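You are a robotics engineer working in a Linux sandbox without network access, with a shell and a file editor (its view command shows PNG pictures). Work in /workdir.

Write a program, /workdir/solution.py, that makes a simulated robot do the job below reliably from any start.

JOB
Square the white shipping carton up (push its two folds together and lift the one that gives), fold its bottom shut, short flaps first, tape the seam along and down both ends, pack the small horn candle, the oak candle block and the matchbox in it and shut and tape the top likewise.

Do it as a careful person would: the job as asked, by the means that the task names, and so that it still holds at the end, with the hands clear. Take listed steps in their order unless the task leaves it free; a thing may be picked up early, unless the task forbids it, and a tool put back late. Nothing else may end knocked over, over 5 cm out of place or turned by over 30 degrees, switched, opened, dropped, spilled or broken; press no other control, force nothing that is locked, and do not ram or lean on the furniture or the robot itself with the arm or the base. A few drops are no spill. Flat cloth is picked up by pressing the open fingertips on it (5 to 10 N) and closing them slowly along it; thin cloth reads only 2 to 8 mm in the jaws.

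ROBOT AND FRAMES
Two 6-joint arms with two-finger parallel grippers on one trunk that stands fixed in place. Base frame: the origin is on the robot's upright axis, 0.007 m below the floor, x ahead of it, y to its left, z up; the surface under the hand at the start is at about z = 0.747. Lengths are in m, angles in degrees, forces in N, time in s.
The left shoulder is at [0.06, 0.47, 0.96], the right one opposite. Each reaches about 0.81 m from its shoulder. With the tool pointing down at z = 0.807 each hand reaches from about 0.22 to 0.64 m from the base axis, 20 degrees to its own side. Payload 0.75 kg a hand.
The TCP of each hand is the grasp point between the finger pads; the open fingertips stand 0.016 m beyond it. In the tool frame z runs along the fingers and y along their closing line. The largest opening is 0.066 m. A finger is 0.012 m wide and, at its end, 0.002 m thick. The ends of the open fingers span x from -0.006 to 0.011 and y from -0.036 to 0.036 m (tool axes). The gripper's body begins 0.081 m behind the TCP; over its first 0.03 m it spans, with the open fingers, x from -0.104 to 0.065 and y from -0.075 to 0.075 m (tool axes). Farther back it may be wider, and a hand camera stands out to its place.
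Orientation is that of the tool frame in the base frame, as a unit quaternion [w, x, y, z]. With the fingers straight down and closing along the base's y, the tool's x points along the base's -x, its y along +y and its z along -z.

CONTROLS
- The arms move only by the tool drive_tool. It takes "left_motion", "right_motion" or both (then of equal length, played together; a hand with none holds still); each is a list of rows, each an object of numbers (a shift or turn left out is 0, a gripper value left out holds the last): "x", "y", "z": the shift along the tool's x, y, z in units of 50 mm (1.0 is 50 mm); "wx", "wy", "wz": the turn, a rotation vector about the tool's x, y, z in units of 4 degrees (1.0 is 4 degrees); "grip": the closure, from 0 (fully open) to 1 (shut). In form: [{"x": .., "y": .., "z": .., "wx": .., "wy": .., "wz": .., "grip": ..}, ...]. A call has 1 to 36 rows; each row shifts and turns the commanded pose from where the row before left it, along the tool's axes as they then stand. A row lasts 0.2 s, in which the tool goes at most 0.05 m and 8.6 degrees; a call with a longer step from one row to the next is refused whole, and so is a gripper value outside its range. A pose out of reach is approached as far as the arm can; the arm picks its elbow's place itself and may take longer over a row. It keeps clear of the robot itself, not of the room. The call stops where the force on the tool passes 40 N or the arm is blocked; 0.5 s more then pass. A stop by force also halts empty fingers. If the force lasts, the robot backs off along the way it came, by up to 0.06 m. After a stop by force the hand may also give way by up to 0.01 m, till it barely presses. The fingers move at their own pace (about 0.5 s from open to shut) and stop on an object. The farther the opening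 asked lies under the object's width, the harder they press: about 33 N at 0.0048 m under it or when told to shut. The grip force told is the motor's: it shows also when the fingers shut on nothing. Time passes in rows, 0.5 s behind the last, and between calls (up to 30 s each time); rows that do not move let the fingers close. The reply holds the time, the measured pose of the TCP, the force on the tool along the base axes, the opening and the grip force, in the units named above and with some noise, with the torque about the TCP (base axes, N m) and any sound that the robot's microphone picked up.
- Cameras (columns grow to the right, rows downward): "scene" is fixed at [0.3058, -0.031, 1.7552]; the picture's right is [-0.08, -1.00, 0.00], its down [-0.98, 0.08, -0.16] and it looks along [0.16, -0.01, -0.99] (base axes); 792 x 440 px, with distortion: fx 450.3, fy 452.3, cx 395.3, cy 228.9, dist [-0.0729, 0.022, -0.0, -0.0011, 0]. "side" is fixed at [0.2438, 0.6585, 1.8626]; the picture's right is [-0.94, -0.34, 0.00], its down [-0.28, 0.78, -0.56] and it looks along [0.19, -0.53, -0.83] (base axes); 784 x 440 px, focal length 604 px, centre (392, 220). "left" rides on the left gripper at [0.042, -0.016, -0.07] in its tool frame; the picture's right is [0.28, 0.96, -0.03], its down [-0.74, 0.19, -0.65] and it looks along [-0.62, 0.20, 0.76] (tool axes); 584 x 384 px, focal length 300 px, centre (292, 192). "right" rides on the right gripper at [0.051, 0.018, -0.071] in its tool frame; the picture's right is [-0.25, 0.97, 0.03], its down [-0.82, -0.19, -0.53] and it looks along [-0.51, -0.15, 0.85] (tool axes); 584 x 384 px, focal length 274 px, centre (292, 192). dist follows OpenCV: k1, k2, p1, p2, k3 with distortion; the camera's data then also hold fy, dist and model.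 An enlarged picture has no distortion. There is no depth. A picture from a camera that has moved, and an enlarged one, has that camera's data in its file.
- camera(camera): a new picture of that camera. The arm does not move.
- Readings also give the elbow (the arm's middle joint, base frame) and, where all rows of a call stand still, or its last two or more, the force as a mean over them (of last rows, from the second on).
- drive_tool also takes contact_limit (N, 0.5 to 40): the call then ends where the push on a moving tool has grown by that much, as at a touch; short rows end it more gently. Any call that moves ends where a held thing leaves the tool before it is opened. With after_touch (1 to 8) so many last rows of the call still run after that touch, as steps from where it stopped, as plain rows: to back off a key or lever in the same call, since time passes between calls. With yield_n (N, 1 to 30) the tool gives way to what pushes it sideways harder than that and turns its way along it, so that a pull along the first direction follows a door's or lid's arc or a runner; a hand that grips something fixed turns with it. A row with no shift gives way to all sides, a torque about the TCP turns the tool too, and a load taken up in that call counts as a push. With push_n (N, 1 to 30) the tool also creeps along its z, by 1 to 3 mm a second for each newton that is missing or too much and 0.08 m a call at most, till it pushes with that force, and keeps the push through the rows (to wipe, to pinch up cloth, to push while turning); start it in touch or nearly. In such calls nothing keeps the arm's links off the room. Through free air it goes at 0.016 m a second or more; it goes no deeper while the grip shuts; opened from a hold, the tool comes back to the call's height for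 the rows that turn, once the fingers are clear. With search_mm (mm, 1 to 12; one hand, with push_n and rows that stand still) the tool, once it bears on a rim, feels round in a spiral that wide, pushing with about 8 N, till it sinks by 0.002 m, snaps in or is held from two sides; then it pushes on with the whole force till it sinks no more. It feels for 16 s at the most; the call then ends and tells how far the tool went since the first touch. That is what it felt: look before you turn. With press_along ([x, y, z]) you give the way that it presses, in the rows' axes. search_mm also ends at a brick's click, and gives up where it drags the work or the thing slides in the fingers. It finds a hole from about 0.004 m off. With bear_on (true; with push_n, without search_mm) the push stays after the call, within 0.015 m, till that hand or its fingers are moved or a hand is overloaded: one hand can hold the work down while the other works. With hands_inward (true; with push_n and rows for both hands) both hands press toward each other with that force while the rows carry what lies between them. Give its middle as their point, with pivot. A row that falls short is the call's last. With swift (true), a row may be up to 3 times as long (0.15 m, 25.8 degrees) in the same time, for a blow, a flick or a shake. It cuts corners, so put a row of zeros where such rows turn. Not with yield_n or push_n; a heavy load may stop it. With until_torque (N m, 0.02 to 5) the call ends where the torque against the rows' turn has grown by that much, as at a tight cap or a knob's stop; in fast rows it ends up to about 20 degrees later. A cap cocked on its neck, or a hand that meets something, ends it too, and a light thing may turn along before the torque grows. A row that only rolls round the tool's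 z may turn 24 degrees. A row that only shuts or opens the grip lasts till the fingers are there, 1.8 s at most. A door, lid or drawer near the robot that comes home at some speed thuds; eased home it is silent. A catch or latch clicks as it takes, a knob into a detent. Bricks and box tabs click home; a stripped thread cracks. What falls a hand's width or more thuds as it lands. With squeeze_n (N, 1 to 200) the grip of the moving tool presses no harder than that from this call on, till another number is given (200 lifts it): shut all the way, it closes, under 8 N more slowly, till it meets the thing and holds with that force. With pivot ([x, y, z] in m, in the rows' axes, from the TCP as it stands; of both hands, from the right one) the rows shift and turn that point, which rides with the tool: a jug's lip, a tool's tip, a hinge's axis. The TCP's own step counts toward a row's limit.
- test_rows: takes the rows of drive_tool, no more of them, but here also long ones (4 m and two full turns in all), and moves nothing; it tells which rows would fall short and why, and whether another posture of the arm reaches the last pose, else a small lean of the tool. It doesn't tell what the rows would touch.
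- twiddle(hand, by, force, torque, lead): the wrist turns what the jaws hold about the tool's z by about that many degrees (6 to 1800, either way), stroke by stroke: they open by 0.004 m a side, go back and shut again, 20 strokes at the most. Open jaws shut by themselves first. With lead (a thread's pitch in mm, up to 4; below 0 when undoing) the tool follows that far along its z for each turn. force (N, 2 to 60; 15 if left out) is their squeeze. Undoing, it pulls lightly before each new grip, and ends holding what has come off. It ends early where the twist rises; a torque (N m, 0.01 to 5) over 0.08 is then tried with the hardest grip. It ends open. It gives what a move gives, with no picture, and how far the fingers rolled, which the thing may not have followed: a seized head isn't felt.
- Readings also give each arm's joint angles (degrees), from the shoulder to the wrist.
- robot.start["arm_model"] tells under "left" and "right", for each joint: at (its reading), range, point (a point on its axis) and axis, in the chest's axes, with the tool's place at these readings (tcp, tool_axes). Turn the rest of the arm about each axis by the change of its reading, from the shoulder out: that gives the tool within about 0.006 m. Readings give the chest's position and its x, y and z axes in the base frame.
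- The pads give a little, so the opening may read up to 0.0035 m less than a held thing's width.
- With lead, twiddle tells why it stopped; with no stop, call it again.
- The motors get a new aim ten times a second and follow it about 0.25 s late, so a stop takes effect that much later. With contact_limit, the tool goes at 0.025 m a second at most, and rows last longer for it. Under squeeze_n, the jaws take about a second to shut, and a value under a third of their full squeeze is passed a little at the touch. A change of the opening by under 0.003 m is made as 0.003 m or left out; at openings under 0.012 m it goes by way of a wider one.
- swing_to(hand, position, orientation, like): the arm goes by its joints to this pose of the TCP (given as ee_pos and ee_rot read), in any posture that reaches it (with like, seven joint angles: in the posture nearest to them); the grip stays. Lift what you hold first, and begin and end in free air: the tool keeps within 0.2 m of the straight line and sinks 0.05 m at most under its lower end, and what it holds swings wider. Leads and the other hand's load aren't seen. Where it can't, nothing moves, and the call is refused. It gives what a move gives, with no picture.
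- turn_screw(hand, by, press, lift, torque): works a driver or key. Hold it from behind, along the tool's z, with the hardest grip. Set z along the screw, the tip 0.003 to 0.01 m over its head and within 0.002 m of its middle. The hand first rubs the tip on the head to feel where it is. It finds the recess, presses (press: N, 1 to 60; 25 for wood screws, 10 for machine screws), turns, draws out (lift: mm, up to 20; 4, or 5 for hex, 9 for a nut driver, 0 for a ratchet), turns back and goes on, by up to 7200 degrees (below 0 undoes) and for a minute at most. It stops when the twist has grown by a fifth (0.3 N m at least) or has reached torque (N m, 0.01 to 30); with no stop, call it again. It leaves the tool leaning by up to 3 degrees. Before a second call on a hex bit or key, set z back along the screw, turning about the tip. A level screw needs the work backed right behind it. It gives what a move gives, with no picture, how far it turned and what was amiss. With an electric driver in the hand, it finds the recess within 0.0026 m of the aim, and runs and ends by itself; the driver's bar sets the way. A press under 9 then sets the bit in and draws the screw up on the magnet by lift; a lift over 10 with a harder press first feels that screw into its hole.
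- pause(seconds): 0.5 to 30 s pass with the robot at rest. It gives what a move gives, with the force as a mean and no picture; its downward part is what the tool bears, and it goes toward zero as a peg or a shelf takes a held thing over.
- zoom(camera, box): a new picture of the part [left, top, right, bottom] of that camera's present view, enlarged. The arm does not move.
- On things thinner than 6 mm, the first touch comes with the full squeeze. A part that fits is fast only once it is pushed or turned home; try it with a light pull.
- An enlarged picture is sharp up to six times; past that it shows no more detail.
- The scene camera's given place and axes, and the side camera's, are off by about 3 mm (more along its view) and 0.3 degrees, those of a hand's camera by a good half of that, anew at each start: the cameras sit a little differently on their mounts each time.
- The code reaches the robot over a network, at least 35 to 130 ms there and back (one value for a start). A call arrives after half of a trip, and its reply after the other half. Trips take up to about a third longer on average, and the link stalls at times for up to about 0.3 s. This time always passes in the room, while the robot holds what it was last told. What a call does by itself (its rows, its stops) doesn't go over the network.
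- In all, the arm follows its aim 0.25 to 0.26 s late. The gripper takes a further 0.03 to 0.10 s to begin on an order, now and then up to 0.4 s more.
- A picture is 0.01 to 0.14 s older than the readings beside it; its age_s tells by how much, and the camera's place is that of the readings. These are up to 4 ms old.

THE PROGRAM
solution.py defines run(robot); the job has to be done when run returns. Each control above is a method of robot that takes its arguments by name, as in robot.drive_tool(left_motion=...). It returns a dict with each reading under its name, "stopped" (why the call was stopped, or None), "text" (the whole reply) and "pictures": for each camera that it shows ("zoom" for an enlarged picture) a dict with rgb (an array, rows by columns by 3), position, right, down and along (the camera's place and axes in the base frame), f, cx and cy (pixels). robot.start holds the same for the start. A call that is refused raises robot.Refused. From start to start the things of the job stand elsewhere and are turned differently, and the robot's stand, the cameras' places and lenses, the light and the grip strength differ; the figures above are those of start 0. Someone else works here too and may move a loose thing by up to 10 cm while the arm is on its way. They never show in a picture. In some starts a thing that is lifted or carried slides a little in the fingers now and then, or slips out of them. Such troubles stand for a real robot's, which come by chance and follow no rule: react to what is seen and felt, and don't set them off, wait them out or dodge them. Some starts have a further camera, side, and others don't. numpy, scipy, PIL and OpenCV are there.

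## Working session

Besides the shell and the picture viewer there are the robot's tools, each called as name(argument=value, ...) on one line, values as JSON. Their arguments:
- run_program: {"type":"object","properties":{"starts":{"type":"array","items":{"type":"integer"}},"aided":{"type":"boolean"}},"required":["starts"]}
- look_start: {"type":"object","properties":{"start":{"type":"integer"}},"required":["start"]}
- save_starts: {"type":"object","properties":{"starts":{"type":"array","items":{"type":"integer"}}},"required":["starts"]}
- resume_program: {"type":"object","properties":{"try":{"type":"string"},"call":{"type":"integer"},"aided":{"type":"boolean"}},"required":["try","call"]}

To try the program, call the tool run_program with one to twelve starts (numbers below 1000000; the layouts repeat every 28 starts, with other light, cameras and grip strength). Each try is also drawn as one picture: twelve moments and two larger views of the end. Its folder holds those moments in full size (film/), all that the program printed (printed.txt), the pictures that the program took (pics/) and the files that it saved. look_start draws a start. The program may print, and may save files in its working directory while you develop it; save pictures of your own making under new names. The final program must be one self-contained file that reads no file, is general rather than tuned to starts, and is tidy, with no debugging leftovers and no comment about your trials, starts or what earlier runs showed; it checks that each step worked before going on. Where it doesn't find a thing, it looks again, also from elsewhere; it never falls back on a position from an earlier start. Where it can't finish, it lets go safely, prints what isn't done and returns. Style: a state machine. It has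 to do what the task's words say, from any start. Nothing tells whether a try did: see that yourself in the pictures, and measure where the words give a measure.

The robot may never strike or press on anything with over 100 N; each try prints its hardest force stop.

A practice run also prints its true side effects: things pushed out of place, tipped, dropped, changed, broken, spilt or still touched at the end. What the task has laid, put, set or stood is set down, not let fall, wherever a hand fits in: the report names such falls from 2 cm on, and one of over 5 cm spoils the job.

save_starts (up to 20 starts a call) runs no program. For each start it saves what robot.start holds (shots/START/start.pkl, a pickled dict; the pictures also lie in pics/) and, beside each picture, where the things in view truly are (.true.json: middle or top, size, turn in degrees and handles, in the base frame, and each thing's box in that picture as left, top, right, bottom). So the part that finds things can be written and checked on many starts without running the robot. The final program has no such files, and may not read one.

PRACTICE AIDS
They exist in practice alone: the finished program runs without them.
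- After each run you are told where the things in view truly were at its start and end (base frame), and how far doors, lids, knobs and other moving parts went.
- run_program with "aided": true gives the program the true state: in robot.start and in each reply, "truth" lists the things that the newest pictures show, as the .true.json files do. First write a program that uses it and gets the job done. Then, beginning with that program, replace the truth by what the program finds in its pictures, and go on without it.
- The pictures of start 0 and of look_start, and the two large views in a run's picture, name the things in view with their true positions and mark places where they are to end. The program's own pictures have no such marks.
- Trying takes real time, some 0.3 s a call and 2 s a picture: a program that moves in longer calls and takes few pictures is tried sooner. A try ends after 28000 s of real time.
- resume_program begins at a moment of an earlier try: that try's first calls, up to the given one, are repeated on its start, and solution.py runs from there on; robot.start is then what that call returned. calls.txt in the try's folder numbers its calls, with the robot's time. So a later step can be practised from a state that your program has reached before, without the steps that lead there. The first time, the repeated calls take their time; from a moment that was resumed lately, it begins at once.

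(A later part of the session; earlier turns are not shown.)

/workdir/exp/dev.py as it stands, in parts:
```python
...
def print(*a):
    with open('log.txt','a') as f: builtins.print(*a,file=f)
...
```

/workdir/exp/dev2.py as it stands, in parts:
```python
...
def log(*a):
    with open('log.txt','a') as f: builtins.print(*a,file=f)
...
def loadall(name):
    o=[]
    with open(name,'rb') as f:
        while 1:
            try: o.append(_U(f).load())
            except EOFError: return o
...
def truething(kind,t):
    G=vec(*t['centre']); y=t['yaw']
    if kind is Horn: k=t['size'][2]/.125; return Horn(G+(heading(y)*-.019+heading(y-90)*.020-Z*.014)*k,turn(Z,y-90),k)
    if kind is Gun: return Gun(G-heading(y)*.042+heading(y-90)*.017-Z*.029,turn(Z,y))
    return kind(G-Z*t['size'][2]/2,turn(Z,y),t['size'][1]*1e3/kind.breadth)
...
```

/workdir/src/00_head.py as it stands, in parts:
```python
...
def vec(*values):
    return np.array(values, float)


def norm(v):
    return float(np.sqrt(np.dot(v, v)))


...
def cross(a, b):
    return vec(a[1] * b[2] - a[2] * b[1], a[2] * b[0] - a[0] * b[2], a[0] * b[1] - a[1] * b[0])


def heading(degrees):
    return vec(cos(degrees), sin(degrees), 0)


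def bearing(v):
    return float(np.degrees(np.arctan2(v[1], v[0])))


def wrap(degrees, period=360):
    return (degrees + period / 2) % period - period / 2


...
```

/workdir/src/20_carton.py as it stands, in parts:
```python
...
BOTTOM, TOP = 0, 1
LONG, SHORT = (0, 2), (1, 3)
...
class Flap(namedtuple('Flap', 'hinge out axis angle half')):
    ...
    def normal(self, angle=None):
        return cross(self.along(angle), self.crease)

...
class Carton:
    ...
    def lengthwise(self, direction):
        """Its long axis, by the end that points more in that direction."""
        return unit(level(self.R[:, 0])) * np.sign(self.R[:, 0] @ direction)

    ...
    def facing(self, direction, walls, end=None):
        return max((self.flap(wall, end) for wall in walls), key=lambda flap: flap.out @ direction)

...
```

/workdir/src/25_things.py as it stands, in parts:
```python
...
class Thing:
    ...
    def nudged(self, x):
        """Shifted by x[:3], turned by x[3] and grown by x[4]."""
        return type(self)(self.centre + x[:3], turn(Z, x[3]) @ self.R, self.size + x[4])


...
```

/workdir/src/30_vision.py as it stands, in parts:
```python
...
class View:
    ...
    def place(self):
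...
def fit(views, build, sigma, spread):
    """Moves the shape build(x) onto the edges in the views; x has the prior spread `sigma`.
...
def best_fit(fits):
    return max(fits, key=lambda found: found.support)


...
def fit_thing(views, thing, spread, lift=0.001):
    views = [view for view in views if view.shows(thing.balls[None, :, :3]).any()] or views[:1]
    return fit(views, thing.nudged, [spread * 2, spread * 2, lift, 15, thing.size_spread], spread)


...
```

```bash
cd /workdir && cat src/40_body.py && cat exp/j1.py
```

```text
# ---------------------------------------------------------------- moving

PLATFORM = Box(vec(-0.33, 0, 0.33), np.eye(3), vec(0.5, 1, 0.5))
CLUTTER = 0.075   # nothing that lies on the table is higher
OUTSIDE = -0.56   # the right arm does not swing out beyond its shoulder
BACK = 0.67       # tall things stand at the back of the table


def blend(a, b, t):
    """The way point at the fraction t from a to b; b's point `at` goes straight."""
    R = a.R @ exp_rot(log_rot(a.R.T @ b.R) * t)
    point = (a.p + a.R @ b.at) * (1 - t) + (b.p + b.R @ b.at) * t
    return placed(point, R, b.opening, a.force * (1 - t) + b.force * t, b.at)


def part(runs, first, last=None):
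    return {arm: run[first:last] for arm, run in runs.items()}


def closure(opening):
    return float(np.clip(1 - opening / OPEN, 0, 1))


class Body:
    """Turns way points into rows and plays them."""

    def __init__(self, robot):
        self.robot = robot
        self.left, self.right = self.arms = Arm('left'), Arm('right')
        self.table = 0.742
        self.carton, self.heard = None, ''
        self.take(robot.start if 'left_ee_pos' in robot.start else robot.pause(seconds=0.5))
        for arm in self.arms:
            arm.stand()

    def other(self, arm):
        return self.right if arm is self.left else self.left

    def take(self, reply):
        if 'left_ee_pos' in reply:
            for arm in self.arms:
                arm.take(reply)
        return reply

    def wait(self, seconds):
        self.take(self.robot.pause(seconds=seconds))

    def swing(self, arm, q):
        """Goes to a posture close by, by the joints; tells whether the robot did so."""
        p, R = arm.aim(q, ZERO, TIP)
        x, y, z, w = Rotation.from_matrix(R).as_quat()
        try:
            self.take(self.robot.swing_to(
                hand=arm.name, position=p.tolist(), orientation=[float(v) for v in (w, x, y, z)],
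                like=np.insert(np.degrees(q), 2, 0).tolist()))
        except self.robot.Refused:
            return False
        arm.command = p, R
        return True

    def anchor(self, arm):
        """Gives the arm a commanded pose that is known exactly."""
        arm.stand()
        if not self.swing(arm, arm.q):
            arm.command = arm.read_pose

    def move(self, ways, speed=0.14, spin=30, rest=0, **options):
        """Takes the arms in `ways` through their way points, in step with each other."""
        ways = {arm: w if isinstance(w, list) else [w] for arm, w in ways.items()}
        steps = {arm: [(arm.q, arm.way)] for arm in ways}
        for i in range(max(map(len, ways.values()))):
            legs = {arm: (steps[arm][-1][1], w[min(i, len(w) - 1)]) for arm, w in ways.items()}
            seconds = max(max(norm(b.p - a.p) / speed, norm(b.p - a.p + (b.R - a.R) @ b.at) / speed,
                              angle_between(a.R, b.R) / spin, norm(b.force - a.force) / 20)
                          for a, b in legs.values())
            count = max(1, int(np.ceil(seconds / 0.2 - 0.05)))
            for arm, (a, b) in legs.items():
                for k in range(count):
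                    way = blend(a, b, (k + 1) / count)
                    q = arm.solve(way, steps[arm][-1][0])
                    if q is None or abs(q[4]) > 0.3 and np.abs(q - steps[arm][-1][0]).max() > 1.6:
                        raise Trouble('the %s hand cannot reach %s' % (arm.name, np.round(way.p, 3)))
                    steps[arm].append((q, way))
        self.play({arm: s[1:] + s[-1:] * rest for arm, s in steps.items()}, **options)
        for arm in ways:
            arm.q = arm.solve(arm.way, arm.read)

    def sweep(self, arm, path, opening):
        """Takes the arm through a list of postures."""
        steps, last = [], arm.q
        pace = 1 if arm.grip is None else 0.6
        for a, b in zip([arm.q] + path, path):
            count = int(np.degrees(np.abs(b - a).max()) * 2) + 1
            for k in range(1, count + 1):
                q = a + (b - a) * k / count
                (p, R), (p0, R0) = arm.true_pose(q), arm.true_pose(last)
                if k == count or max(norm(p - p0) / 0.03, angle_between(R, R0) / 6.3, max(abs(q - last)) / 0.16) > pace:
                    steps.append((q, Way(p, R, opening)))
                    last = q
        self.follow(arm, steps)

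    def wring(self, arm, run):
        """Turns the wrist over into the posture for a run, while the point `at` goes straight to where that begins."""
        path, at = arm.plan(run)[1], run[0].at
        if not path:
            raise Trouble('the work is out of reach')
        steps, q = [], arm.q
        for t in np.linspace(0, 1, 8 + int(np.abs(path[0] - arm.q).max() / 0.15))[1:]:
            target = blend(arm.way, run[0], min(1, 3 * t))
            q = np.r_[q[:3], (arm.q + (path[0] - arm.q) * t)[3:]]
            for _ in range(4):
                p, R = arm.true_pose(q)
                point, (joints, axes) = p + R @ at, arm.chain(q)[2:]
                q[:3] += np.linalg.solve(np.cross(axes[:3], point - joints[:3]).T, target.p + target.R @ at - point)
            steps.append((q, Way(*arm.true_pose(q), at=at)))
        self.follow(arm, steps)

    def follow(self, arm, steps):
        """Plays steps in free air, and swings by the joints over those with a straight wrist."""
        def straight(i):
            return abs(steps[i][0][4]) < 0.1 and i < len(steps) - 1

        for skipped, group in itertools.groupby(range(len(steps)), straight):
            group = list(group)
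            if not skipped:
                if group[0]:
                    self.swing(arm, steps[group[0]][0])
                self.play({arm: [steps[i] for i in group]})
        if np.abs(arm.read - arm.q).max() > 0.6:
            self.anchor(arm)
            raise Trouble('the %s arm took another posture' % arm.name)

    def play(self, steps, **options):
        """Plays (posture, way point) steps."""
        rows = {arm: [] for arm in steps}
        for i in range(len(next(iter(steps.values())))):
            aims = {arm: arm.aim(s[i][0], s[i][1].force, s[i][1].at) for arm, s in steps.items()}
            parts = 1 + int(max(max(norm(p - arm.command[0]) / 0.049, angle_between(R, arm.command[1]) / 8.5)
                                for arm, (p, R) in aims.items()))
            for arm, (p, R) in aims.items():
                p0, R0 = arm.command
                spin = log_rot(R0.T @ R) / parts
                arm.command, arm.way = (p, R), steps[arm][i][1]
                for k in range(parts):
                    shift = (R0 @ exp_rot(spin * k)).T @ (p - p0) / parts
                    values = np.r_[shift / 0.05, np.degrees(spin) / 4].tolist()
                    row = dict(zip(('x', 'y', 'z', 'wx', 'wy', 'wz'), values))
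                    if arm.way.opening is not None:
                        row['grip'] = closure(arm.way.opening)
                    rows[arm].append(row)
        self.heard = ''
        for first in range(0, len(next(iter(rows.values()))), 36):
            motions = {arm.name + '_motion': r[first:first + 36] for arm, r in rows.items()}
            reply = self.take(self.robot.drive_tool(**motions, **options))
            self.heard += reply['text'].partition('heard:')[2].split('\n')[0]
            if reply['stopped'] or 'out of reach' in reply['text']:
                for arm in self.arms:
                    self.anchor(arm)
                raise Trouble(reply['stopped'] or 'a pose was out of reach')

    def settle(self, *arms, within=0.0015):
        """Takes out what the free arms still lie off their way points."""
        for _ in range(2):
            off = [arm for arm in arms if norm(arm.point(arm.way.at) - arm.way.p - arm.way.R @ arm.way.at) > within]
            if not off:
                return
            for arm in off:
                arm.bias = np.clip(arm.bias + 0.8 * (arm.read - arm.q), -0.02, 0.02)
                arm.q = arm.read
            self.move({arm: arm.way for arm in off})

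    def jaws(self, opening, *arms, **options):
        self.move({arm: arm.way._replace(opening=opening) for arm in arms}, rest=1, **options)

    def slack(self, arm, q):
        """The room that a posture has to spare toward each thing that a travelling arm keeps off."""
        other, balls = self.other(arm), arm.balls(q)
        return vec(box_gap(balls[7:], [PLATFORM]) - 0.015,
                   np.min(balls[:, 2] - balls[:, 3]) - self.table - CLUTTER,
                   np.min(balls[:, 1] - balls[:, 3]) - OUTSIDE,
                   BACK - np.max(balls[:, 0] + balls[:, 3]),
                   box_gap(balls, self.carton and self.carton.boxes) - 0.025,
                   ball_gap(balls, other.balls(other.q)) - 0.03,
                   ball_gap(balls[:10], balls[14:]) - 0.005)

    def route(self, arm, goal):
        """Postures by which the arm gets to the posture `goal` without touching anything."""
        ends = [(arm.balls(q), self.slack(arm, q)) for q in (arm.q, goal)]

        def clear(q):
            balls = arm.balls(q)
            needed = np.min([slack + 0.12 * np.abs(balls - end).max() for end, slack in ends], axis=0)
            return np.all(self.slack(arm, q) > np.minimum(needed, 0) - 0.004)

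        def length(*path):
            return sum(np.abs(arm.balls(a) - arm.balls(b)).max() + 0.05 * norm(a - b) for a, b in zip(path, path[1:]))

        def passable(*path):
            return all(clear(a + (b - a) * t) for a, b in zip(path, path[1:])
                       for t in np.linspace(0, 1, int(length(a, b) / 0.02) + 3)[1:-1])

        if passable(arm.q, goal):
            return [goal]
        dice = np.random.default_rng(0)
        trees, routes = ([[arm.q]], [[goal]]), []
        for attempt in range(600):
            a, b = (tree[dice.integers(len(tree))][-1] for tree in trees)
            near = a + (b - a) * np.clip(dice.uniform(-0.4, 1.4), 0, 1)
            p, R = arm.true_pose(near)
            spread = min(0.05 + attempt / 500, 0.15)
            via = arm.solve(Way(p + (dice.normal(size=3) * 0.7 + Z * 0.7 - R[:, 2] * 0.5) * spread,
                                exp_rot(dice.normal(size=3) * spread * 2.5) @ R), near)
            if via is None or not clear(via):
                continue
            links = []
            for tree in trees:
                nearest = tree[:1] + sorted(tree[1:], key=lambda path: norm(path[-1] - via))[:3]
                link = next((path + [via] for path in nearest if passable(path[-1], via)), None)
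                if link:
                    tree.append(link)
                    links.append(link)
            if len(links) == 2:
                routes.append(links[0] + links[1][-2::-1])
            if len(routes) > 5 - attempt / 15 and routes:
                return min(routes, key=lambda path: length(*path))[1:]
        raise Trouble('the %s arm finds no free way' % arm.name)

    def travel(self, arm, goal, opening=None):
        arm.bias = np.zeros(6)
        self.sweep(arm, self.route(arm, goal), opening)

    def retire(self, arm):
        self.travel(arm, arm.postures(Way(vec(0.4, -0.4 * arm.sign, 1.02), leaning(X, 15)))[0])

    def reach(self, runs):
        """Takes the arms through free air to where their runs begin, in postures that suit the whole runs."""
        paths = {arm: arm.plan(run)[1] for arm, run in runs.items()}
        if not all(paths.values()):
            raise Trouble('the work is out of reach')

        def gap(arm):
            other = self.other(arm)
            return min(ball_gap(arm.balls(q), other.balls(other.q)) for q in paths[arm][:1 if other in runs else None])

        order = sorted(runs, key=gap, reverse=True)
        if gap(order[0]) < 0.06 and not self.other(order[0]).busy:
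            self.retire(self.other(order[0]))
        for arm in order:
            self.travel(arm, paths[arm][0], runs[arm][0].opening)

AID=set(open('/workdir/exp/aid.txt').read().split())
def mm(v): return (np.asarray(v)*1e3).round().astype(int)
def cdiff(C,T): return f"d{mm(C.centre-T.centre)} r{np.degrees(log_rot(C.R@T.R.T)).round().astype(int)} c{C.corner-T.corner:.0f} f{(C.folds-T.folds)[T.upper].round().astype(int)}"
class Dev(Job):
    off=ZERO; state=''
    def say(s,*a): log(f'{s.robot.n} t{s.robot.clock:.0f}',*a)
    def true(s,guess):
        T=truecarton(s.robot,guess); return T and T.moved(np.eye(3),ZERO,s.off)
    def look_round(s):
        super().look_round(); T=s.true(s.carton)
        if T is None and 'c' in s.robot.truth: m=s.robot.moved; s.robot.moved=-1; T=s.true(s.carton); s.robot.moved=m
        if T: s.off=s.carton.centre-T.centre
        s.say('flat',cs(s.carton),'off',mm(s.off),'table',round(s.table,4),list(s.stands))
    def recognise(s,views,guesses,aloft=False):
        f=super().recognise(views,guesses,aloft); T=s.true(f.shape); dump((s.state,'see',views,guesses,T,f.shape,s.table),'sights.pkl')
        s.say(' see',cs(T or f.shape),f'{f.support:.2f}/{f.count}',cdiff(f.shape,T) if T else '')
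        return f._replace(shape=T) if T and 'carton' in AID else f
    def hand_views(s,*a): s.hv=super().hand_views(*a); return list(s.hv)
    def room_views(s,*a): s.rv=super().room_views(*a); return list(s.rv)
    def glance(s,*arms):
        g=s.carton
        if 'carton' in AID: s.hand_views(*arms); s.room_views(g.centre)
        else: super().glance(*arms)
        T=s.true(s.carton); dump((s.state,'glance',s.hv+s.rv,[g],T,s.carton,s.table),'sights.pkl')
        if T and 'carton' in AID: s.carton=T
        if np.abs(g.corners()-s.carton.corners()).max()>.004: s.say(' glance moved',cdiff(s.carton,g),cdiff(s.carton,T) if T else '')
    def thing_note(s,tag,kind):
        t=s.robot.truth.get(TN[kind]); a=s.things[kind]
        if t and norm(a.centre-truething(kind,t).centre-s.off)<.0035 and tag!='refind': return
        s.say(' ',tag,kind.__name__,mm(a.centre),round(bearing(a.R[:,0])),tdiff(a,truething(kind,t),s.off) if t else '')
    def see_thing(s,kind,arm):
        g=s.things[kind]; super().see_thing(kind,arm); dump((kind,s.hv,g,s.things[kind],s.robot.truth.get(TN[kind]),s.off),'things.pkl')
        if s.robot.truth: s.thing_note('close',kind)
    def find(s,kind,near=None):
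        super().find(kind,near)
        if s.robot.truth or near is not None: s.thing_note('find' if near is None else 'refind',kind)
    def choose(s,build,options,but=None):
        r=super().choose(build,options,but)
        import sys
        if sys._getframe(1).f_code.co_name=='approach' and r[0]<0: s.say('  tight',round(r[0]),[getattr(o,'name',o) for o in r[1]])
        return r
    def play(s,*a,**k):
        super().play(*a,**k)
        if 'probe' in AID and s.state=='tape' and s.left.busy and s.robot.truth:
            s.robot.camera(camera='scene'); t=s.robot.truth.get(TN[Gun]); T=s.true(s.carton); P=getattr(s,'probed',None) or s.carton; s.probed=T or P
            if T and norm(level(T.centre-P.centre))>.002 or s.right.width>.0226: s.say('  probe w',s.right.width,t and s.gunerr(t),T and cdiff(T,s.carton))
        else: s.probed=None
    def feel(s,runs):
        f=super().feel(runs); o=[round(1e3*float((f[a][0].p-runs[a][0].p)@unit(runs[a][0].force)),1) for a in runs]
        if max(map(abs,o))>3.5: s.say('  felt',o)
        return f
    def see_gun(s,*a):
        g=s.right.grip; super().see_gun(*a); p,R=s.right.pose()
        t=s.robot.truth.get(TN[Gun]); dump((s.hv+s.rv,g,s.right.grip,(p,R),t,s.off,s.carton),'guns.pkl'); n=s.right.grip
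        s.say(' gun seen',mm((n.centre-g.centre)@g.R),'roller',mm((n.at(Gun.roller)-g.at(Gun.roller))@g.R),t and s.gunerr(t))
    def gunerr(s,t):
        G=s.right.grip.carried(*s.right.pose())
        return [((vec(*p)+s.off-G.centre)@G.R*1e3-l).round().astype(int).tolist() for p,l in((t['centre'],(42,17,29)),(t['handles'][0],(-53,0,29)))]
    def swing(s,arm,q):
        ok=super().swing(arm,q)
        if not ok: s.say('  swing refused')
        return ok
def run(robot):
    rec=Rec(robot); name='take_stock'
    if robot.start.get('clock',0)>0:
        job,name=next((j,n) for f in sorted(glob.glob('/workdir/runs/*_start'+os.getcwd().split('start')[-1]+'/state_*.pkl'),key=lambda f:(abs(float(f.split('_')[-1][:-4])-robot.start['clock']))) for j,n in loadall(f)); job.robot=rec
        job.wait(.5)
        for a in job.arms: job.anchor(a)
        for k,v in dict(option=None,failures=Counter(),lost={},cleared=False).items(): job.__dict__.setdefault(k,v)
        for x in AID:
            if x.startswith('x_'):
                try: exec(open(f'/workdir/exp/{x[2:]}.py').read(),dict(globals(),job=job,rec=rec))
                except Exception: log(traceback.format_exc()[-700:])
                return
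    else: job=Dev(rec)
    state=getattr(job,name); count={}; fails=0
    while state:
        name=job.state=state.__name__; key=name,job.carton and job.carton.upper; count[key]=count.get(key,0)+1
        if 'stop_'+name in AID or count[key]>{'clear':9,'pack':6,'align':6,'flare':6,'recover':5}.get(name,3): break
        job.say(name); job.attempts[job.attempt(state)]+=1
        if name!='take_stock':
            keep=job.survey; job.survey=[v for v in keep[:4]]; dump((job,name),f'state_{rec.n}_{name}_{rec.clock}.pkl'); job.survey=keep
        try: state=state()
        except Trouble as e:
            job.say('TROUBLE',str(e)[:150],[f.name for f in traceback.extract_tb(e.__traceback__)][2:]); fails+=1
            if fails>4: break
            state=job.recover
        except Exception: log(traceback.format_exc()[-700:]); break
    job.say('END')
```

```bash
cd /workdir && cat src/25_things.py && cat tools/env.py
```

```text
# ---------------------------------------------------------------- the loose things

PLAIN, DARK, RED, PALE, BROWN = ZERO, vec(-1, 0.3, 0), vec(0, 1, -0.2), vec(0.7, -0.7, 0), vec(-0.5, 1, -0.4)


def ring(centre, radius, count):
    """Strokes anticlockwise round a level circle."""
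    angles = np.linspace(0, 360, 5 * count, endpoint=False).reshape(count, 5, 1)
    return centre + radius * (X * cos(angles) + Y * sin(angles))


def rectangle(half_x, half_y, height, counts):
    return strokes_round([(half_x * x, half_y * y, height) for x, y in ((-1, -1), (1, -1), (1, 1), (-1, 1))], counts * 2)


def flanks(spine, eye, count):
    """Strokes along both sides of a round body as the eye sees it; the spine's rows are (x, y, z, radius)."""
    curve = CubicSpline(np.linspace(0, 1, len(spine)), spine)
    steps = np.linspace(0.02, 0.98, 5 * count)
    points, radii = curve(steps)[:, :3], curve(steps)[:, 3:]
    side = np.cross(curve(steps, 1)[:, :3], eye - points)
    side *= radii / np.linalg.norm(side, axis=1)[:, None]
    return np.vstack([points + side, (points - side)[::-1]]).reshape(-1, 5, 3)


class Thing:
    """A loose thing. Its measures are in mm, from the spot on the table under its grasp."""

    name = ''
    symmetry = 360    # the turn after which it looks the same
    shell = None      # balls (x, y, z, radius) that fill it
    breadth = 0       # between the jaws
    fingertips = 0, 0 # how far ahead of its spot and how high they take it
    turns = (0,)      # the ways round in which a hand can take it
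    play = (10,)      # by how many degrees the open jaws may stand askew
    shy = 0           # by how many mm for each such degree they then stay back
    squeeze, weight, balance = 12, 0.5, ZERO
    size_spread = 0.06
    look_alikes = (0, 0), (0, -7), (0, 7)   # shifts along x and turns that a fit may mistake
    sure = 0.58       # the support with which it counts as seen

    def __init__(self, centre, R, size=1.0):
        self.centre, self.R, self.size = centre, R, size

    def parts(self, eye):
        """Pairs of strokes and of how their inside differs in colour; the most telling first."""
        raise NotImplementedError

    def at(self, local):
        return self.centre + local @ self.R.T * (self.size / 1000)

    @cached_property
    def ink(self):
        return np.vstack([np.tile(ink, (len(strokes), 1)) for strokes, ink in self.parts(Z * 1000)])

    @cached_property
    def balls(self):
        return np.c_[self.at(self.shell[:, :3]), self.shell[:, 3] * self.size / 1000]

    @property
    def box(self):
        low, high = (self.shell[:, :3] - self.shell[:, 3:]).min(axis=0), (self.shell[:, :3] + self.shell[:, 3:]).max(axis=0)
        return Box(self.at((low + high) / 2), self.R, (high - low - 4) * self.size / 2000)

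    @property
    def width(self):
        return self.breadth * self.size / 1000

    def outline(self, eye):
        return self.at(np.vstack([strokes for strokes, _ in self.parts((eye - self.centre) @ self.R * 1000)]))

    def visible(self, strokes, eye):
        return np.ones(len(strokes), bool)

    def grasp(self, turned, lean, roll=0):
        """The way point at which the open jaws stand round it."""
        askew = min((wrap(turned - square, 180) for square in self.turns), key=abs)
        toward, along = (heading(bearing(self.R[:, 0]) + turned - off) for off in (0, askew))
        opening = min(OPEN, self.width + 0.026)
        ahead, height = (vec(*self.fingertips) - [self.shy * max(0, abs(askew) - 8), 0]) / 1000
        return placed(self.centre + along * ahead + Z * (height + abs(sin(roll)) * (opening / 2 - 0.01)),
                      turn(toward, roll) @ leaning(toward, lean), opening)

    def carried(self, p, R):
        """From a frame with this origin and these axes into the base frame."""
        return type(self)(p + R @ self.centre, R @ self.R, self.size)

    def gripped(self, p, R):
        return self.carried(-p @ R, R.T)

    def nudged(self, x):
        """Shifted by x[:3], turned by x[3] and grown by x[4]."""
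        return type(self)(self.centre + x[:3], turn(Z, x[3]) @ self.R, self.size + x[4])


class Horn(Thing):
    name, breadth, fingertips, turns = 'horn candle', 35, (0, 7), (-8,)
    play = (20,)
    look_alikes = (0, 0), (0.014, 8), (-0.014, -8), (0.028, 16)
    shell = np.array([(42, -0.5, 22, 20), (20, -0.5, 20.5, 18.7), (0, 0.5, 18.5, 17.2), (-23.5, 5.5, 16.2, 14.8),
                      (-44, 16, 13.2, 12), (-59.3, 28.8, 10.2, 9.2), (-71.5, 44, 6.8, 6), (-80, 61, 3.5, 2.5)])

    def parts(self, eye):
        x, y, z, radius = self.shell[0]
        mouth = ring(ZERO, radius, 8) @ np.array([Y, Z, X]) + (x, y, z)
        return [(flanks(self.shell, eye, 9), DARK), (mouth[:4], PLAIN)]


class Block(Thing):
    name, symmetry, breadth, fingertips, turns = 'candle block', 90, 54, (10, 12), (0, 90, 180, 270)
    play = ()
    look_alikes = (0, 0), (0, 22), (0, 45), (0, -22)
    shell = np.array([(x, y, 22, 15) for x in (-14, 14) for y in (-14, 14)])

    def parts(self, eye):
        return [(ring(Z * 36, 18.3, 12), DARK), (rectangle(27, 27, 36, [4, 4]), PLAIN)]


class Matchbox(Thing):
    name, symmetry, breadth, fingertips, turns = 'matchbox', 180, 48, (-8, 7), (0, 180)
    play, shy = (10, 23), 0.85
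    shell = np.array([(x, y, 11, 13) for x in (-27, -9, 9, 27) for y in (-13, 13)])

    def parts(self, eye):
        return [(rectangle(32, 19, 22, [5, 3]), PALE), (rectangle(37.5, 24, 22, [4, 3]), PLAIN)]


class Gun(Thing):
    """The tape gun lies on its side plate; x runs from its handle toward its roller."""

    name, breadth, fingertips, size_spread = 'tape gun', 24, (10, 11), 0.001
    squeeze, weight, balance = 200, 4.5, vec(62, 5, 29)
    lean = 38   # so taken, the handle's tail bears on the hand and the gun cannot droop
    roll, roller = vec(77, 27, 0), vec(183.5, -34, 0)
    shell = np.array([(x, 0, 29, 16) for x in range(-97, 12, 20)]
                     + [(77 + 29 * cos(a), 27 + 29 * sin(a), 29, 27) for a in range(0, 360, 45)]
                     + [(x, y, z, 13) for x, y in ((183, -34), (165, -45), (160, -15)) for z in (15, 43)]
                     + [(134, -13, 29, 25), (97, -28, 29, 20)])

    def parts(self, eye):
        side = 1 if eye[2] > 29 else -1
        face = Z * (29 + 24 * side)
        view = unit((eye - Z * 29) * (Y + Z))
        handle = flanks([(x, 0, 29, 6 + 6 * abs(view[2]) + 11 * abs(view[1])) for x in (-106, 8)], eye, 7)
        hub, roll, roller = (ring(centre + face, radius, count)[::side, ::side] for centre, radius, count in (
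            (self.roll, 37.5, 14), (self.roll, 54, 14), (self.roller, 12, 6)))
        return [(hub, RED), (handle, RED), (roll, PLAIN), (roller, DARK)]


GOODS = Horn, Block, Matchbox
import builtins,glob,pickle,sys,time,os,json
for _f in sorted(glob.glob('/workdir/src/*.py')): exec(compile(open(_f).read(),_f,'exec'))
np.set_printoptions(precision=4,suppress=True,linewidth=200)
def draw(v,shapes,scale=1,tag='',crop=None):
    im=cv2.resize(np.ascontiguousarray(v.rgb[...,::-1]),None,fx=scale,fy=scale,interpolation=cv2.INTER_CUBIC); v.place()
    for c in cv2.findContours(cv2.resize((v.free<.5).astype(np.uint8),im.shape[1::-1]),0,2)[0]: cv2.polylines(im,[c],1,(255,0,255),1)
    for s,col in zip(shapes,[(0,255,0),(0,255,255),(255,255,0),(0,0,255),(255,0,0)]*3):
        st=s.outline(v.eye); ok=s.visible(st,v.eye)
        for p in v.project(st[ok])[:,::2].reshape(-1,2): cv2.circle(im,tuple(((p+.5)*scale-.5).round().astype(int).tolist()),0 if scale<1.4 else 1,col,-1)
    if crop:
        c=(v.project(shapes[0].centre)+.5)*scale; im=cv2.getRectSubPix(im,(crop,crop),tuple(np.clip(c,0,3000).tolist()))
    cv2.putText(im,tag,(2,12),0,.45,(0,255,255)); return im
def mont(ims,cols,size=None,out='/workdir/v/a.jpg'):
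    size=size or ims[0].shape[1::-1]; ims=[cv2.resize(i,size,interpolation=cv2.INTER_AREA) for i in ims]; ims+=[ims[0]*0]*(-len(ims)%cols)
    cv2.imwrite(out,np.vstack([np.hstack(ims[i:i+cols]) for i in range(0,len(ims),cols)]),[1,93])
exec(compile(open('/workdir/exp/dev2.py').read(),'/workdir/exp/dev2.py','exec')); log=print
LAY=pickle.load(open('/workdir/shots/lay.pkl','rb'))
def start(s): return type('R',(),dict(start=pickle.load(open(f'/workdir/shots/{s}/start.pkl','rb'))))
def rect(v,O,e1,e2,r1,r2,res,dots=True):
    g1,g2=np.meshgrid(np.arange(r1[0],r1[1],res),np.arange(r2[0],r2[1],res)); v.place()
    im=np.ascontiguousarray(sample(v.rgb,v.project(O+g1[...,None]*e1+g2[...,None]*e2))[...,::-1])
    for a in range(int(np.ceil(r1[0]*100)),int(r1[1]*100)+1):
        for b in range(int(np.ceil(r2[0]*100)),int(r2[1]*100)+1):
            if dots: cv2.circle(im,(round((a/100-r1[0])/res),round((b/100-r2[0])/res)),3 if a==b==0 else 1 if a%5==b%5==0 else 0,(255,255,0),-1)
    return im
def survey(s,run='044'): return loadall(glob.glob(f'/workdir/runs/{run}_start{s}/survey.pkl')[0])[0]
def truth0(s):
    T={t['name']:t for t in LAY[s%28]['things']}
    if os.path.exists('/workdir/shots/more.pkl'): T=dict(pickle.load(open('/workdir/shots/more.pkl','rb')).get(s%28,{}),**T)
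    return T
SURV=[('044',s) for s in (2,5,12,13,14,17,19,26)]+[('045',s) for s in (40,41,42,33)]
def offset(b,s): return level(b.carton.centre-LAY[s%28]['flat'][0]-.185*LAY[s%28]['flat'][1])
class Dev(Job): pass
def replay_survey(run):
    f=f'/workdir/runs/{run}/survey2.pkl'
    if not os.path.exists(f):
        j=loadall(sorted(glob.glob(f'/workdir/runs/{run}/state_*'),key=lambda f:int(f.split('state_')[1].split('_')[0]))[0])[0][0]
        L=loadall(f'/workdir/runs/{run}/rec.pkl'); n=int([l for l in open(f'/workdir/runs/{run}/log.txt') if ' flat ' in l][0].split()[0])
        car=dict(j.stands,left=j.left,right=j.right); j.survey=[]
        for name,k,r in L[:n+1]:
            if 'left_ee_pos' in r:
                for a in j.arms: a.take(r)
            if name in('start','camera'): j.survey+=[View(p,car[c],j.arms) for c,p in unpack(r)['pictures'].items() if name=='start' or c==k['camera']]
        dump(j,f)
    return loadall(f)[0]
```

```bash
cd /workdir; cat exp/dev2.py | cut -c1-200 | head -50
```

```text
import pickle, json, builtins, glob, copy, time, os, io, traceback
from scipy.optimize import least_squares
np.set_printoptions(precision=4, suppress=True, linewidth=220)
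def log(*a):
    with open('log.txt','a') as f: builtins.print(*a,file=f)
class _P(pickle.Pickler):
    def persistent_id(s,o):
        if isinstance(o,type) and globals().get(o.__name__) is o: return o.__name__
        if isinstance(o,Rec): return 'ROBOT'
class _U(pickle.Unpickler):
    def persistent_load(s,n): return globals().get(n)
def dump(o,name):
    with open(name,'ab') as f: _P(f).dump(o)
def loadall(name):
    o=[]
    with open(name,'rb') as f:
        while 1:
            try: o.append(_U(f).load())
            except EOFError: return o
def unpack(r):
    return dict(r,pictures={n:dict(p,rgb=cv2.imdecode(p['rgb'],1)) for n,p in r['pictures'].items()})
class Rec:
    """records every call; keeps the newest truth"""
    def __init__(s,robot):
        s.robot=robot; s.start=robot.start; s.Refused=robot.Refused; s.truth={}; s.clock=0; s.n=0; s.note('start',{},robot.start)
    def note(s,name,kw,r):
        s.clock=r.get('clock',s.clock)
        for t in r.get('truth') or []: s.truth[t['name'].replace('white shipping carton','').strip() or 'c']=dict(t,at=s.n)
        if name in('drive_tool','swing_to'): s.moved=s.n
        if r.get('stopped') and 'contact_limit' not in kw: log('STOPPED',s.n,s.clock,r['stopped'][:130])
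        ex=[l for l in r['text'].split('\n') if l.strip() and not l.startswith(('left_','right_','chest','clock','stop','taken')) and 'joints allow' not in l and 'cx and cy' not in l]
        if ex and name!='start': log('  !',s.n,' | '.join(ex)[:200])
        if not isinstance(s.robot,Replay):
            dump((name,{k:v for k,v in kw.items() if 'motion' not in k},dict(r,pictures={n:dict(p,rgb=cv2.imencode('.png',np.asarray(p['rgb']),[16,1])[1]) for n,p in (r.get('pictures') or {}).items()}
    def __getattr__(s,name):
        if name=='moved': return 0
        if name.startswith('__'): raise AttributeError(name)
        def call(**kw):
            r=getattr(s.robot,name)(**kw); s.n+=1; s.note(name,kw,r); return r
        return call
class Replay:
    replay=True
    class Refused(Exception): pass
    def __init__(s,folder,at=1): s.L=loadall(folder+'/rec.pkl'); s.start=unpack(s.L[0][2]); s.i=at
    def __getattr__(s,name):
        def call(**kw):
            n,_,r=s.L[s.i]; assert n==name,(s.i,n,name); s.i+=1; return unpack(r)
        return call
WN=['front','right','back','left']
```

```bash
cd /workdir && cat > /tmp/a.py <<'E'
exec(open('/workdir/tools/env.py').read())
for r in sorted(glob.glob('runs/05[0-3]_*')):
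    if not os.path.exists(r+'/sights.pkl'): continue
    o=[]
    for st,k,v,g,T,f,t in loadall(r+'/sights.pkl'):
        if st=='turn_over' and k=='glance' and T is not None:
            u=T.lengthwise(X); a=cross(Z,u)
            o.append([round(T.facing(d,w,TOP).angle) for d,w in ((a,LONG),(-a,LONG),(-u,SHORT))]+[round(T.corner)])
    if o: print(r[5:],o,sum('TROUBLE' in l and 'turn_over' in l for l in open(r+'/log.txt')))
E
python3 /tmp/a.py
```

```text
051_start117 [[0, 0, 0, 87]] 0
051_start121 [[1, 1, 0, 87]] 0
053_start114 [[0, 2, 0, 87]] 0
053_start115 [[0, 2, 0, 88], [1, 0, 1, 87], [1, 0, 1, 87]] 0
053_start117 [[1, 1, 0, 87], [0, 1, 1, 87]] 0
053_start120 [[0, 1, 0, 87], [0, -1, 6, 87], [0, -1, 6, 87], [0, -1, 6, 87], [0, -1, 6, 87], [0, -1, 6, 87], [0, -1, 6, 87], [0, -1, 6, 87], [0, -1, 6, 87]] 0
053_start129 [[2, 1, 0, 87], [1, -1, 1, 87], [1, -1, 1, 87]] 0
```

```bash
cd /workdir && cat > /tmp/a.py <<'E'
exec(open('/workdir/tools/env.py').read())
D=[]
for r in sorted(glob.glob('runs/053_*')):
    for kind,v,g,f,t,off in loadall(r+'/things.pkl'):
        if not t or len(v)!=1: continue
        T=truething(kind,t); T=T.nudged(np.r_[off,0,0])
        D.append((r[-3:],kind,v,g,T))
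def e(a,T): return np.r_[((a.centre-T.centre)@a.R*1e3)[:2],wrap(bearing(a.R[:,0])-bearing(T.R[:,0]),a.symmetry)].round().astype(int)
for r,kind,v,g,T in D:
    if r=='139' and kind is Matchbox: continue
    f=best_fit(fit_thing(v, g.nudged([*g.R[:, 1] * aside, 0, 0]), 0.005) for aside in (0, 0.008, -0.008))
    T.size=g.size
    f2=fit(v,T.nudged,[.003,.003,.001,3,.001],.004)
    mv=[fit(v,T.nudged([*heading(b)*.025,0,0]).nudged,[.003,.003,.001,3,.001],.004).support for b in range(0,360,60)]
    print(r,kind.__name__[:3],round(norm(v[0].place()-g.centre)*1e3),'g',*e(g,T),'| f',*e(f.shape,T),f'{f.support:.2f}/{f.count} s{f.shape.size:.2f} | T',*e(f2.shape,T),f'{f2.support:.2f} moved {max(mv):.2f}')
E
python3 /tmp/a.py; grep -n "def truething" -A12 exp/dev2.py | cut -c1-220
```

```text
114 Hor 187 g 0 -3 2 | f 0 -2 0 0.77/14 s0.94 | T 2 -1 1 0.62 moved 0.27
114 Hor 139 g 0 -2 0 | f 0 -2 -1 0.71/15 s0.94 | T 0 -2 0 0.67 moved 0.47
114 Mat 196 g 0 1 0 | f -3 2 0 0.90/30 s0.96 | T -3 2 0 0.92 moved 0.40
114 Mat 147 g -3 2 0 | f -4 2 0 0.90/30 s0.96 | T -3 2 0 0.90 moved 0.37
114 Mat 196 g 0 1 0 | f -2 1 0 0.90/30 s0.95 | T -2 1 0 0.90 moved 0.61
114 Mat 149 g -2 1 0 | f -3 2 0 0.89/30 s0.96 | T -3 2 0 0.88 moved 0.58
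114 Gun 181 g 1 0 1 | f 3 -1 0 0.76/26 s1.00 | T 3 -1 0 0.76 moved 0.44
114 Gun 131 g 3 -1 0 | f 13 -3 0 0.85/27 s1.00 | T 3 -1 1 0.72 moved 0.49
114 Hor 188 g 2 -4 1 | f 0 -4 1 0.87/13 s0.95 | T 3 -3 0 0.64 moved 0.44
114 Hor 140 g 0 -4 1 | f -1 -4 1 0.78/14 s0.96 | T 1 -4 1 0.73 moved 0.41
114 Blo 186 g -4 2 1 | f -5 -1 0 0.69/28 s1.09 | T -4 -1 0 0.67 moved 0.14
114 Blo 138 g -5 -1 0 | f -5 -1 0 0.69/27 s1.09 | T -5 -1 0 0.69 moved 0.15
114 Mat 193 g -6 2 -1 | f -4 3 0 0.96/30 s0.96 | T 0 3 0 0.74 moved 0.51
114 Mat 145 g -4 3 0 | f -4 3 0 0.95/30 s0.95 | T 0 3 0 0.74 moved 0.61
114 Gun 181 g -3 -2 1 | f 4 0 0 0.92/24 s1.00 | T 3 0 0 0.92 moved 0.50
114 Gun 132 g 4 0 0 | f 11 -1 0 0.89/25 s1.00 | T 4 0 0 0.78 moved 0.80
115 Hor 190 g -2 -2 0 | f -3 -1 0 0.81/19 s0.94 | T -2 -1 0 0.81 moved 0.39
115 Hor 143 g -3 -1 0 | f -4 -1 0 0.81/18 s0.94 | T -4 -1 0 0.79 moved 0.38
115 Blo 190 g -2 0 0 | f -1 0 0 0.84/28 s0.99 | T 0 -1 0 0.84 moved 0.24
115 Blo 141 g -1 0 0 | f 0 0 0 0.85/28 s0.99 | T 0 0 0 0.85 moved 0.24
115 Mat 189 g 0 1 0 | f 1 1 0 0.93/30 s1.03 | T 2 1 0 0.94 moved 0.30
115 Mat 202 g 0 1 0 | f 0 1 0 0.93/30 s1.03 | T 1 1 0 0.93 moved 0.37
115 Mat 153 g 0 1 0 | f 0 1 0 0.93/24 s1.02 | T 1 1 0 0.93 moved 0.46
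115 Mat 195 g -14 7 1 | f -15 1 1 0.62/30 s1.02 | T 0 1 1 0.74 moved 0.56
115 Mat 146 g -15 1 1 | f -18 1 1 0.59/30 s1.01 | T -1 0 1 0.69 moved 0.59
115 Gun 179 g 2 2 -1 | f 2 2 0 0.78/23 s1.00 | T 3 1 0 0.76 moved 0.42
115 Gun 129 g 2 2 0 | f 2 1 0 0.79/23 s1.00 | T 2 1 0 0.79 moved 0.38
117 Hor 189 g 0 -2 0 | f -1 -2 1 0.83/13 s0.99 | T 0 -2 1 0.82 moved 0.24
117 Hor 140 g -1 -2 1 | f -3 -2 0 0.80/14 s0.99 | T -2 -2 0 0.81 moved 0.35
117 Blo 182 g 0 -1 0 | f 1 -2 0 0.84/28 s1.06 | T 1 -2 0 0.84 moved 0.30
117 Blo 135 g 1 -2 0 | f 1 -1 0 0.88/24 s1.06 | T 1 -2 0 0.88 moved 0.38
117 Mat 196 g -2 -1 -1 | f 2 -1 -1 0.86/30 s0.97 | T 3 -1 -1 0.86 moved 0.27
117 Mat 152 g 2 -1 -1 | f 3 -2 -1 0.83/30 s0.98 | T 3 -2 -1 0.83 moved 0.32
117 Mat 194 g 3 1 -1 | f 2 -1 0 0.93/30 s0.96 | T -2 -1 0 0.77 moved 0.62
117 Mat 147 g 2 -1 0 | f 2 -1 0 0.93/30 s0.96 | T 2 -1 0 0.92 moved 0.63
117 Gun 185 g 1 -2 0 | f 4 0 -1 0.92/21 s1.00 | T 2 0 -1 0.92 moved 0.50
117 Gun 134 g 4 0 -1 | f 11 -2 -1 0.77/24 s1.00 | T 1 0 0 0.76 moved 0.44
117 Hor 188 g 3 -4 0 | f -2 -1 0 0.91/13 s0.98 | T -1 -1 0 0.91 moved 0.35
117 Hor 141 g -2 -1 0 | f -3 -1 0 0.88/14 s0.97 | T -1 -1 0 0.87 moved 0.45
117 Blo 190 g 2 1 3 | f 4 -1 0 0.94/28 s1.04 | T 5 0 0 0.93 moved 0.29
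117 Blo 141 g 4 -1 0 | f 4 -1 0 0.92/28 s1.03 | T 4 -1 0 0.92 moved 0.42
117 Mat 197 g 1 0 0 | f 3 -1 0 0.95/30 s0.96 | T -1 -1 0 0.76 moved 0.57
117 Mat 299 g -52 -12 2 | f -52 -3 4 0.18/30 s0.94 | T -1 -1 -1 0.77 moved 0.45
117 Mat 197 g 2 -6 -1 | f 4 -1 -1 0.94/30 s0.96 | T 0 -1 -1 0.74 moved 0.59
117 Mat 146 g 4 -1 -1 | f 3 -1 -1 0.94/30 s0.95 | T -1 -1 -1 0.75 moved 0.59
117 Gun 183 g 2 0 3 | f 6 -1 0 0.89/21 s1.00 | T 2 0 0 0.91 moved 0.36
117 Gun 135 g 6 -1 0 | f 13 -2 0 0.86/23 s1.00 | T 2 0 0 0.79 moved 0.50
120 Hor 185 g -1 -2 1 | f -3 -2 0 0.78/16 s0.98 | T -1 -2 1 0.71 moved 0.15
120 Hor 137 g -3 -2 0 | f -3 -2 0 0.74/16 s0.98 | T -2 -2 0 0.66 moved 0.31
120 Blo 184 g -2 -1 0 | f -1 -1 0 0.71/28 s0.96 | T 1 -1 0 0.71 moved 0.15
120 Blo 134 g -1 -1 0 | f -1 -1 0 0.73/28 s0.96 | T 1 -1 0 0.72 moved 0.15
120 Mat 173 g -1 1 0 | f 0 -1 0 0.85/9 s0.95 | T -3 2 0 0.84 moved 0.74
120 Mat 122 g 0 -1 0 | f -1 -1 -1 0.82/26 s0.96 | T -2 0 -1 0.83 moved 0.54
120 Mat 203 g -1 1 0 | f -1 1 0 0.91/30 s0.98 | T -2 2 0 0.90 moved 0.44
120 Mat 155 g -1 1 0 | f -1 1 0 0.91/30 s0.97 | T -1 1 1 0.89 moved 0.48
120 Gun 186 g 2 -1 -1 | f 6 -3 0 0.81/23 s1.00 | T 2 -2 0 0.75 moved 0.48
120 Gun 138 g 6 -3 0 | f 8 -4 0 0.81/23 s1.00 | T 2 -3 1 0.81 moved 0.51
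129 Hor 189 g -3 -2 1 | f -2 -2 1 0.75/9 s0.97 | T -3 -2 1 0.61 moved 0.35
129 Hor 144 g -2 -2 1 | f -2 -2 1 0.68/12 s0.99 | T -1 -2 1 0.61 moved 0.25
129 Blo 185 g -1 0 0 | f -1 0 0 0.90/28 s0.96 | T 0 -1 0 0.90 moved 0.38
129 Blo 136 g -1 0 0 | f -1 0 0 0.90/28 s0.96 | T 0 -1 0 0.90 moved 0.40
129 Mat 198 g 0 -1 0 | f -1 -1 0 0.92/30 s0.92 | T 1 -1 0 0.91 moved 0.37
129 Mat 148 g -1 -1 0 | f 0 -1 0 0.89/30 s0.92 | T 1 -2 0 0.80 moved 0.33
129 Gun 187 g 4 6 -1 | f 6 -1 0 0.78/25 s1.00 | T 3 0 0 0.75 moved 0.44
129 Gun 138 g 6 -1 0 | f 7 -1 1 0.75/25 s1.00 | T 2 -1 1 0.74 moved 0.44
139 Hor 192 g -2 -2 0 | f -4 -1 0 0.75/15 s1.03 | T -2 -1 0 0.68 moved 0.42
139 Hor 144 g -4 -1 0 | f -3 -2 0 0.71/15 s1.05 | T 0 -1 1 0.62 moved 0.29
139 Hor 193 g -1 0 3 | f -5 -1 0 0.75/14 s1.04 | T -3 -1 0 0.73 moved 0.50
139 Hor 146 g -5 -1 0 | f -3 -2 0 0.72/15 s1.05 | T -1 -1 1 0.60 moved 0.36
139 Blo 185 g 0 0 0 | f -1 0 0 0.82/28 s1.07 | T 0 0 0 0.82 moved 0.28
139 Blo 137 g -1 0 0 | f 0 0 0 0.81/27 s1.07 | T 0 0 0 0.83 moved 0.31
70:def truething(kind,t):
71-    G=vec(*t['centre']); y=t['yaw']
72-    if kind is Horn: k=t['size'][2]/.125; return Horn(G+(heading(y)*-.019+heading(y-90)*.020-Z*.014)*k,turn(Z,y-90),k)
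73-    if kind is Gun: return Gun(G-heading(y)*.042+heading(y-90)*.017-Z*.029,turn(Z,y))
74-    return kind(G-Z*t['size'][2]/2,turn(Z,y),t['size'][1]*1e3/kind.breadth)
75-def tdiff(a,t,off=ZERO): return f"{((a.centre-t.centre-off)@t.R*1e3).round(1)} y{wrap(bearing(a.R[:,0])-bearing(t.R[:,0]),a.symmetry):.1f} k{a.size/t.size:.3f}"
```

```bash
cd /workdir && python3 - <<'E'
s=open('/tmp/a.py').read(); s=s[:s.index('for r,kind,v,g,T in D')]
s+='''
rng=np.random.default_rng(0)
def see(v,thing,lim):
    def ft(t): return fit(v,t.nudged,[.003,.003,.001,4,t.size_spread/2],.004)
    f=ft(thing)
    if f.support<lim: f=best_fit(ft(thing.nudged([*thing.R@vec(x,y,0),0,0])) for x in(-.012,0,.012) for y in(-.008,0,.008))
    return f
for lim in(.66,):
  for K in(Horn,Block,Matchbox,Gun):
    E=[];S=[];MV=[]
    for r,kind,v,g,T in D:
        if kind is not K or r=='139' and kind is Matchbox or norm(v[0].place()-g.centre)>.25: continue
        T.size=g.size
        for i in range(3):
            f=see(v,T.nudged(rng.normal(size=5)*[.003,.002,0,1.5,0]),lim); E.append(e(f.shape,T)); S.append(f.support)
        for d in(.015,.025,.04):
            f=see(v,T.nudged([*heading(rng.uniform(0,360))*d,0,0]),lim)
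            if np.abs(e(f.shape,T)[:2]).max()>7: MV.append(round(f.support,2))
    print(K.__name__,np.mean(E,0).round(1),np.abs(E).max(0),np.sort(S)[:5].round(2),'wrong',np.sort(MV)[-6:])
'''
open('/tmp/b.py','w').write(s)
E
python3 /tmp/b.py
```

```text
Horn [-1.  -1.9  0.5] [6 4 3] [0.61 0.62 0.64 0.65 0.66] wrong [0.48 0.5  0.5  0.51 0.55 0.59]
Block [ 0.2 -0.9  0. ] [5 2 0] [0.69 0.69 0.69 0.69 0.69] wrong [0.38 0.38 0.39 0.41 0.41 0.42]
Matchbox [-0.4  0.7 -0.1] [13  7  1] [0.46 0.54 0.64 0.67 0.69] wrong [0.68 0.68 0.69 0.71 0.72 0.74]
Gun [ 4.3 -0.8 -0.1] [17  4  1] [0.72 0.74 0.75 0.75 0.75] wrong [0.81 0.81 0.81 0.82 0.84 0.86]
```

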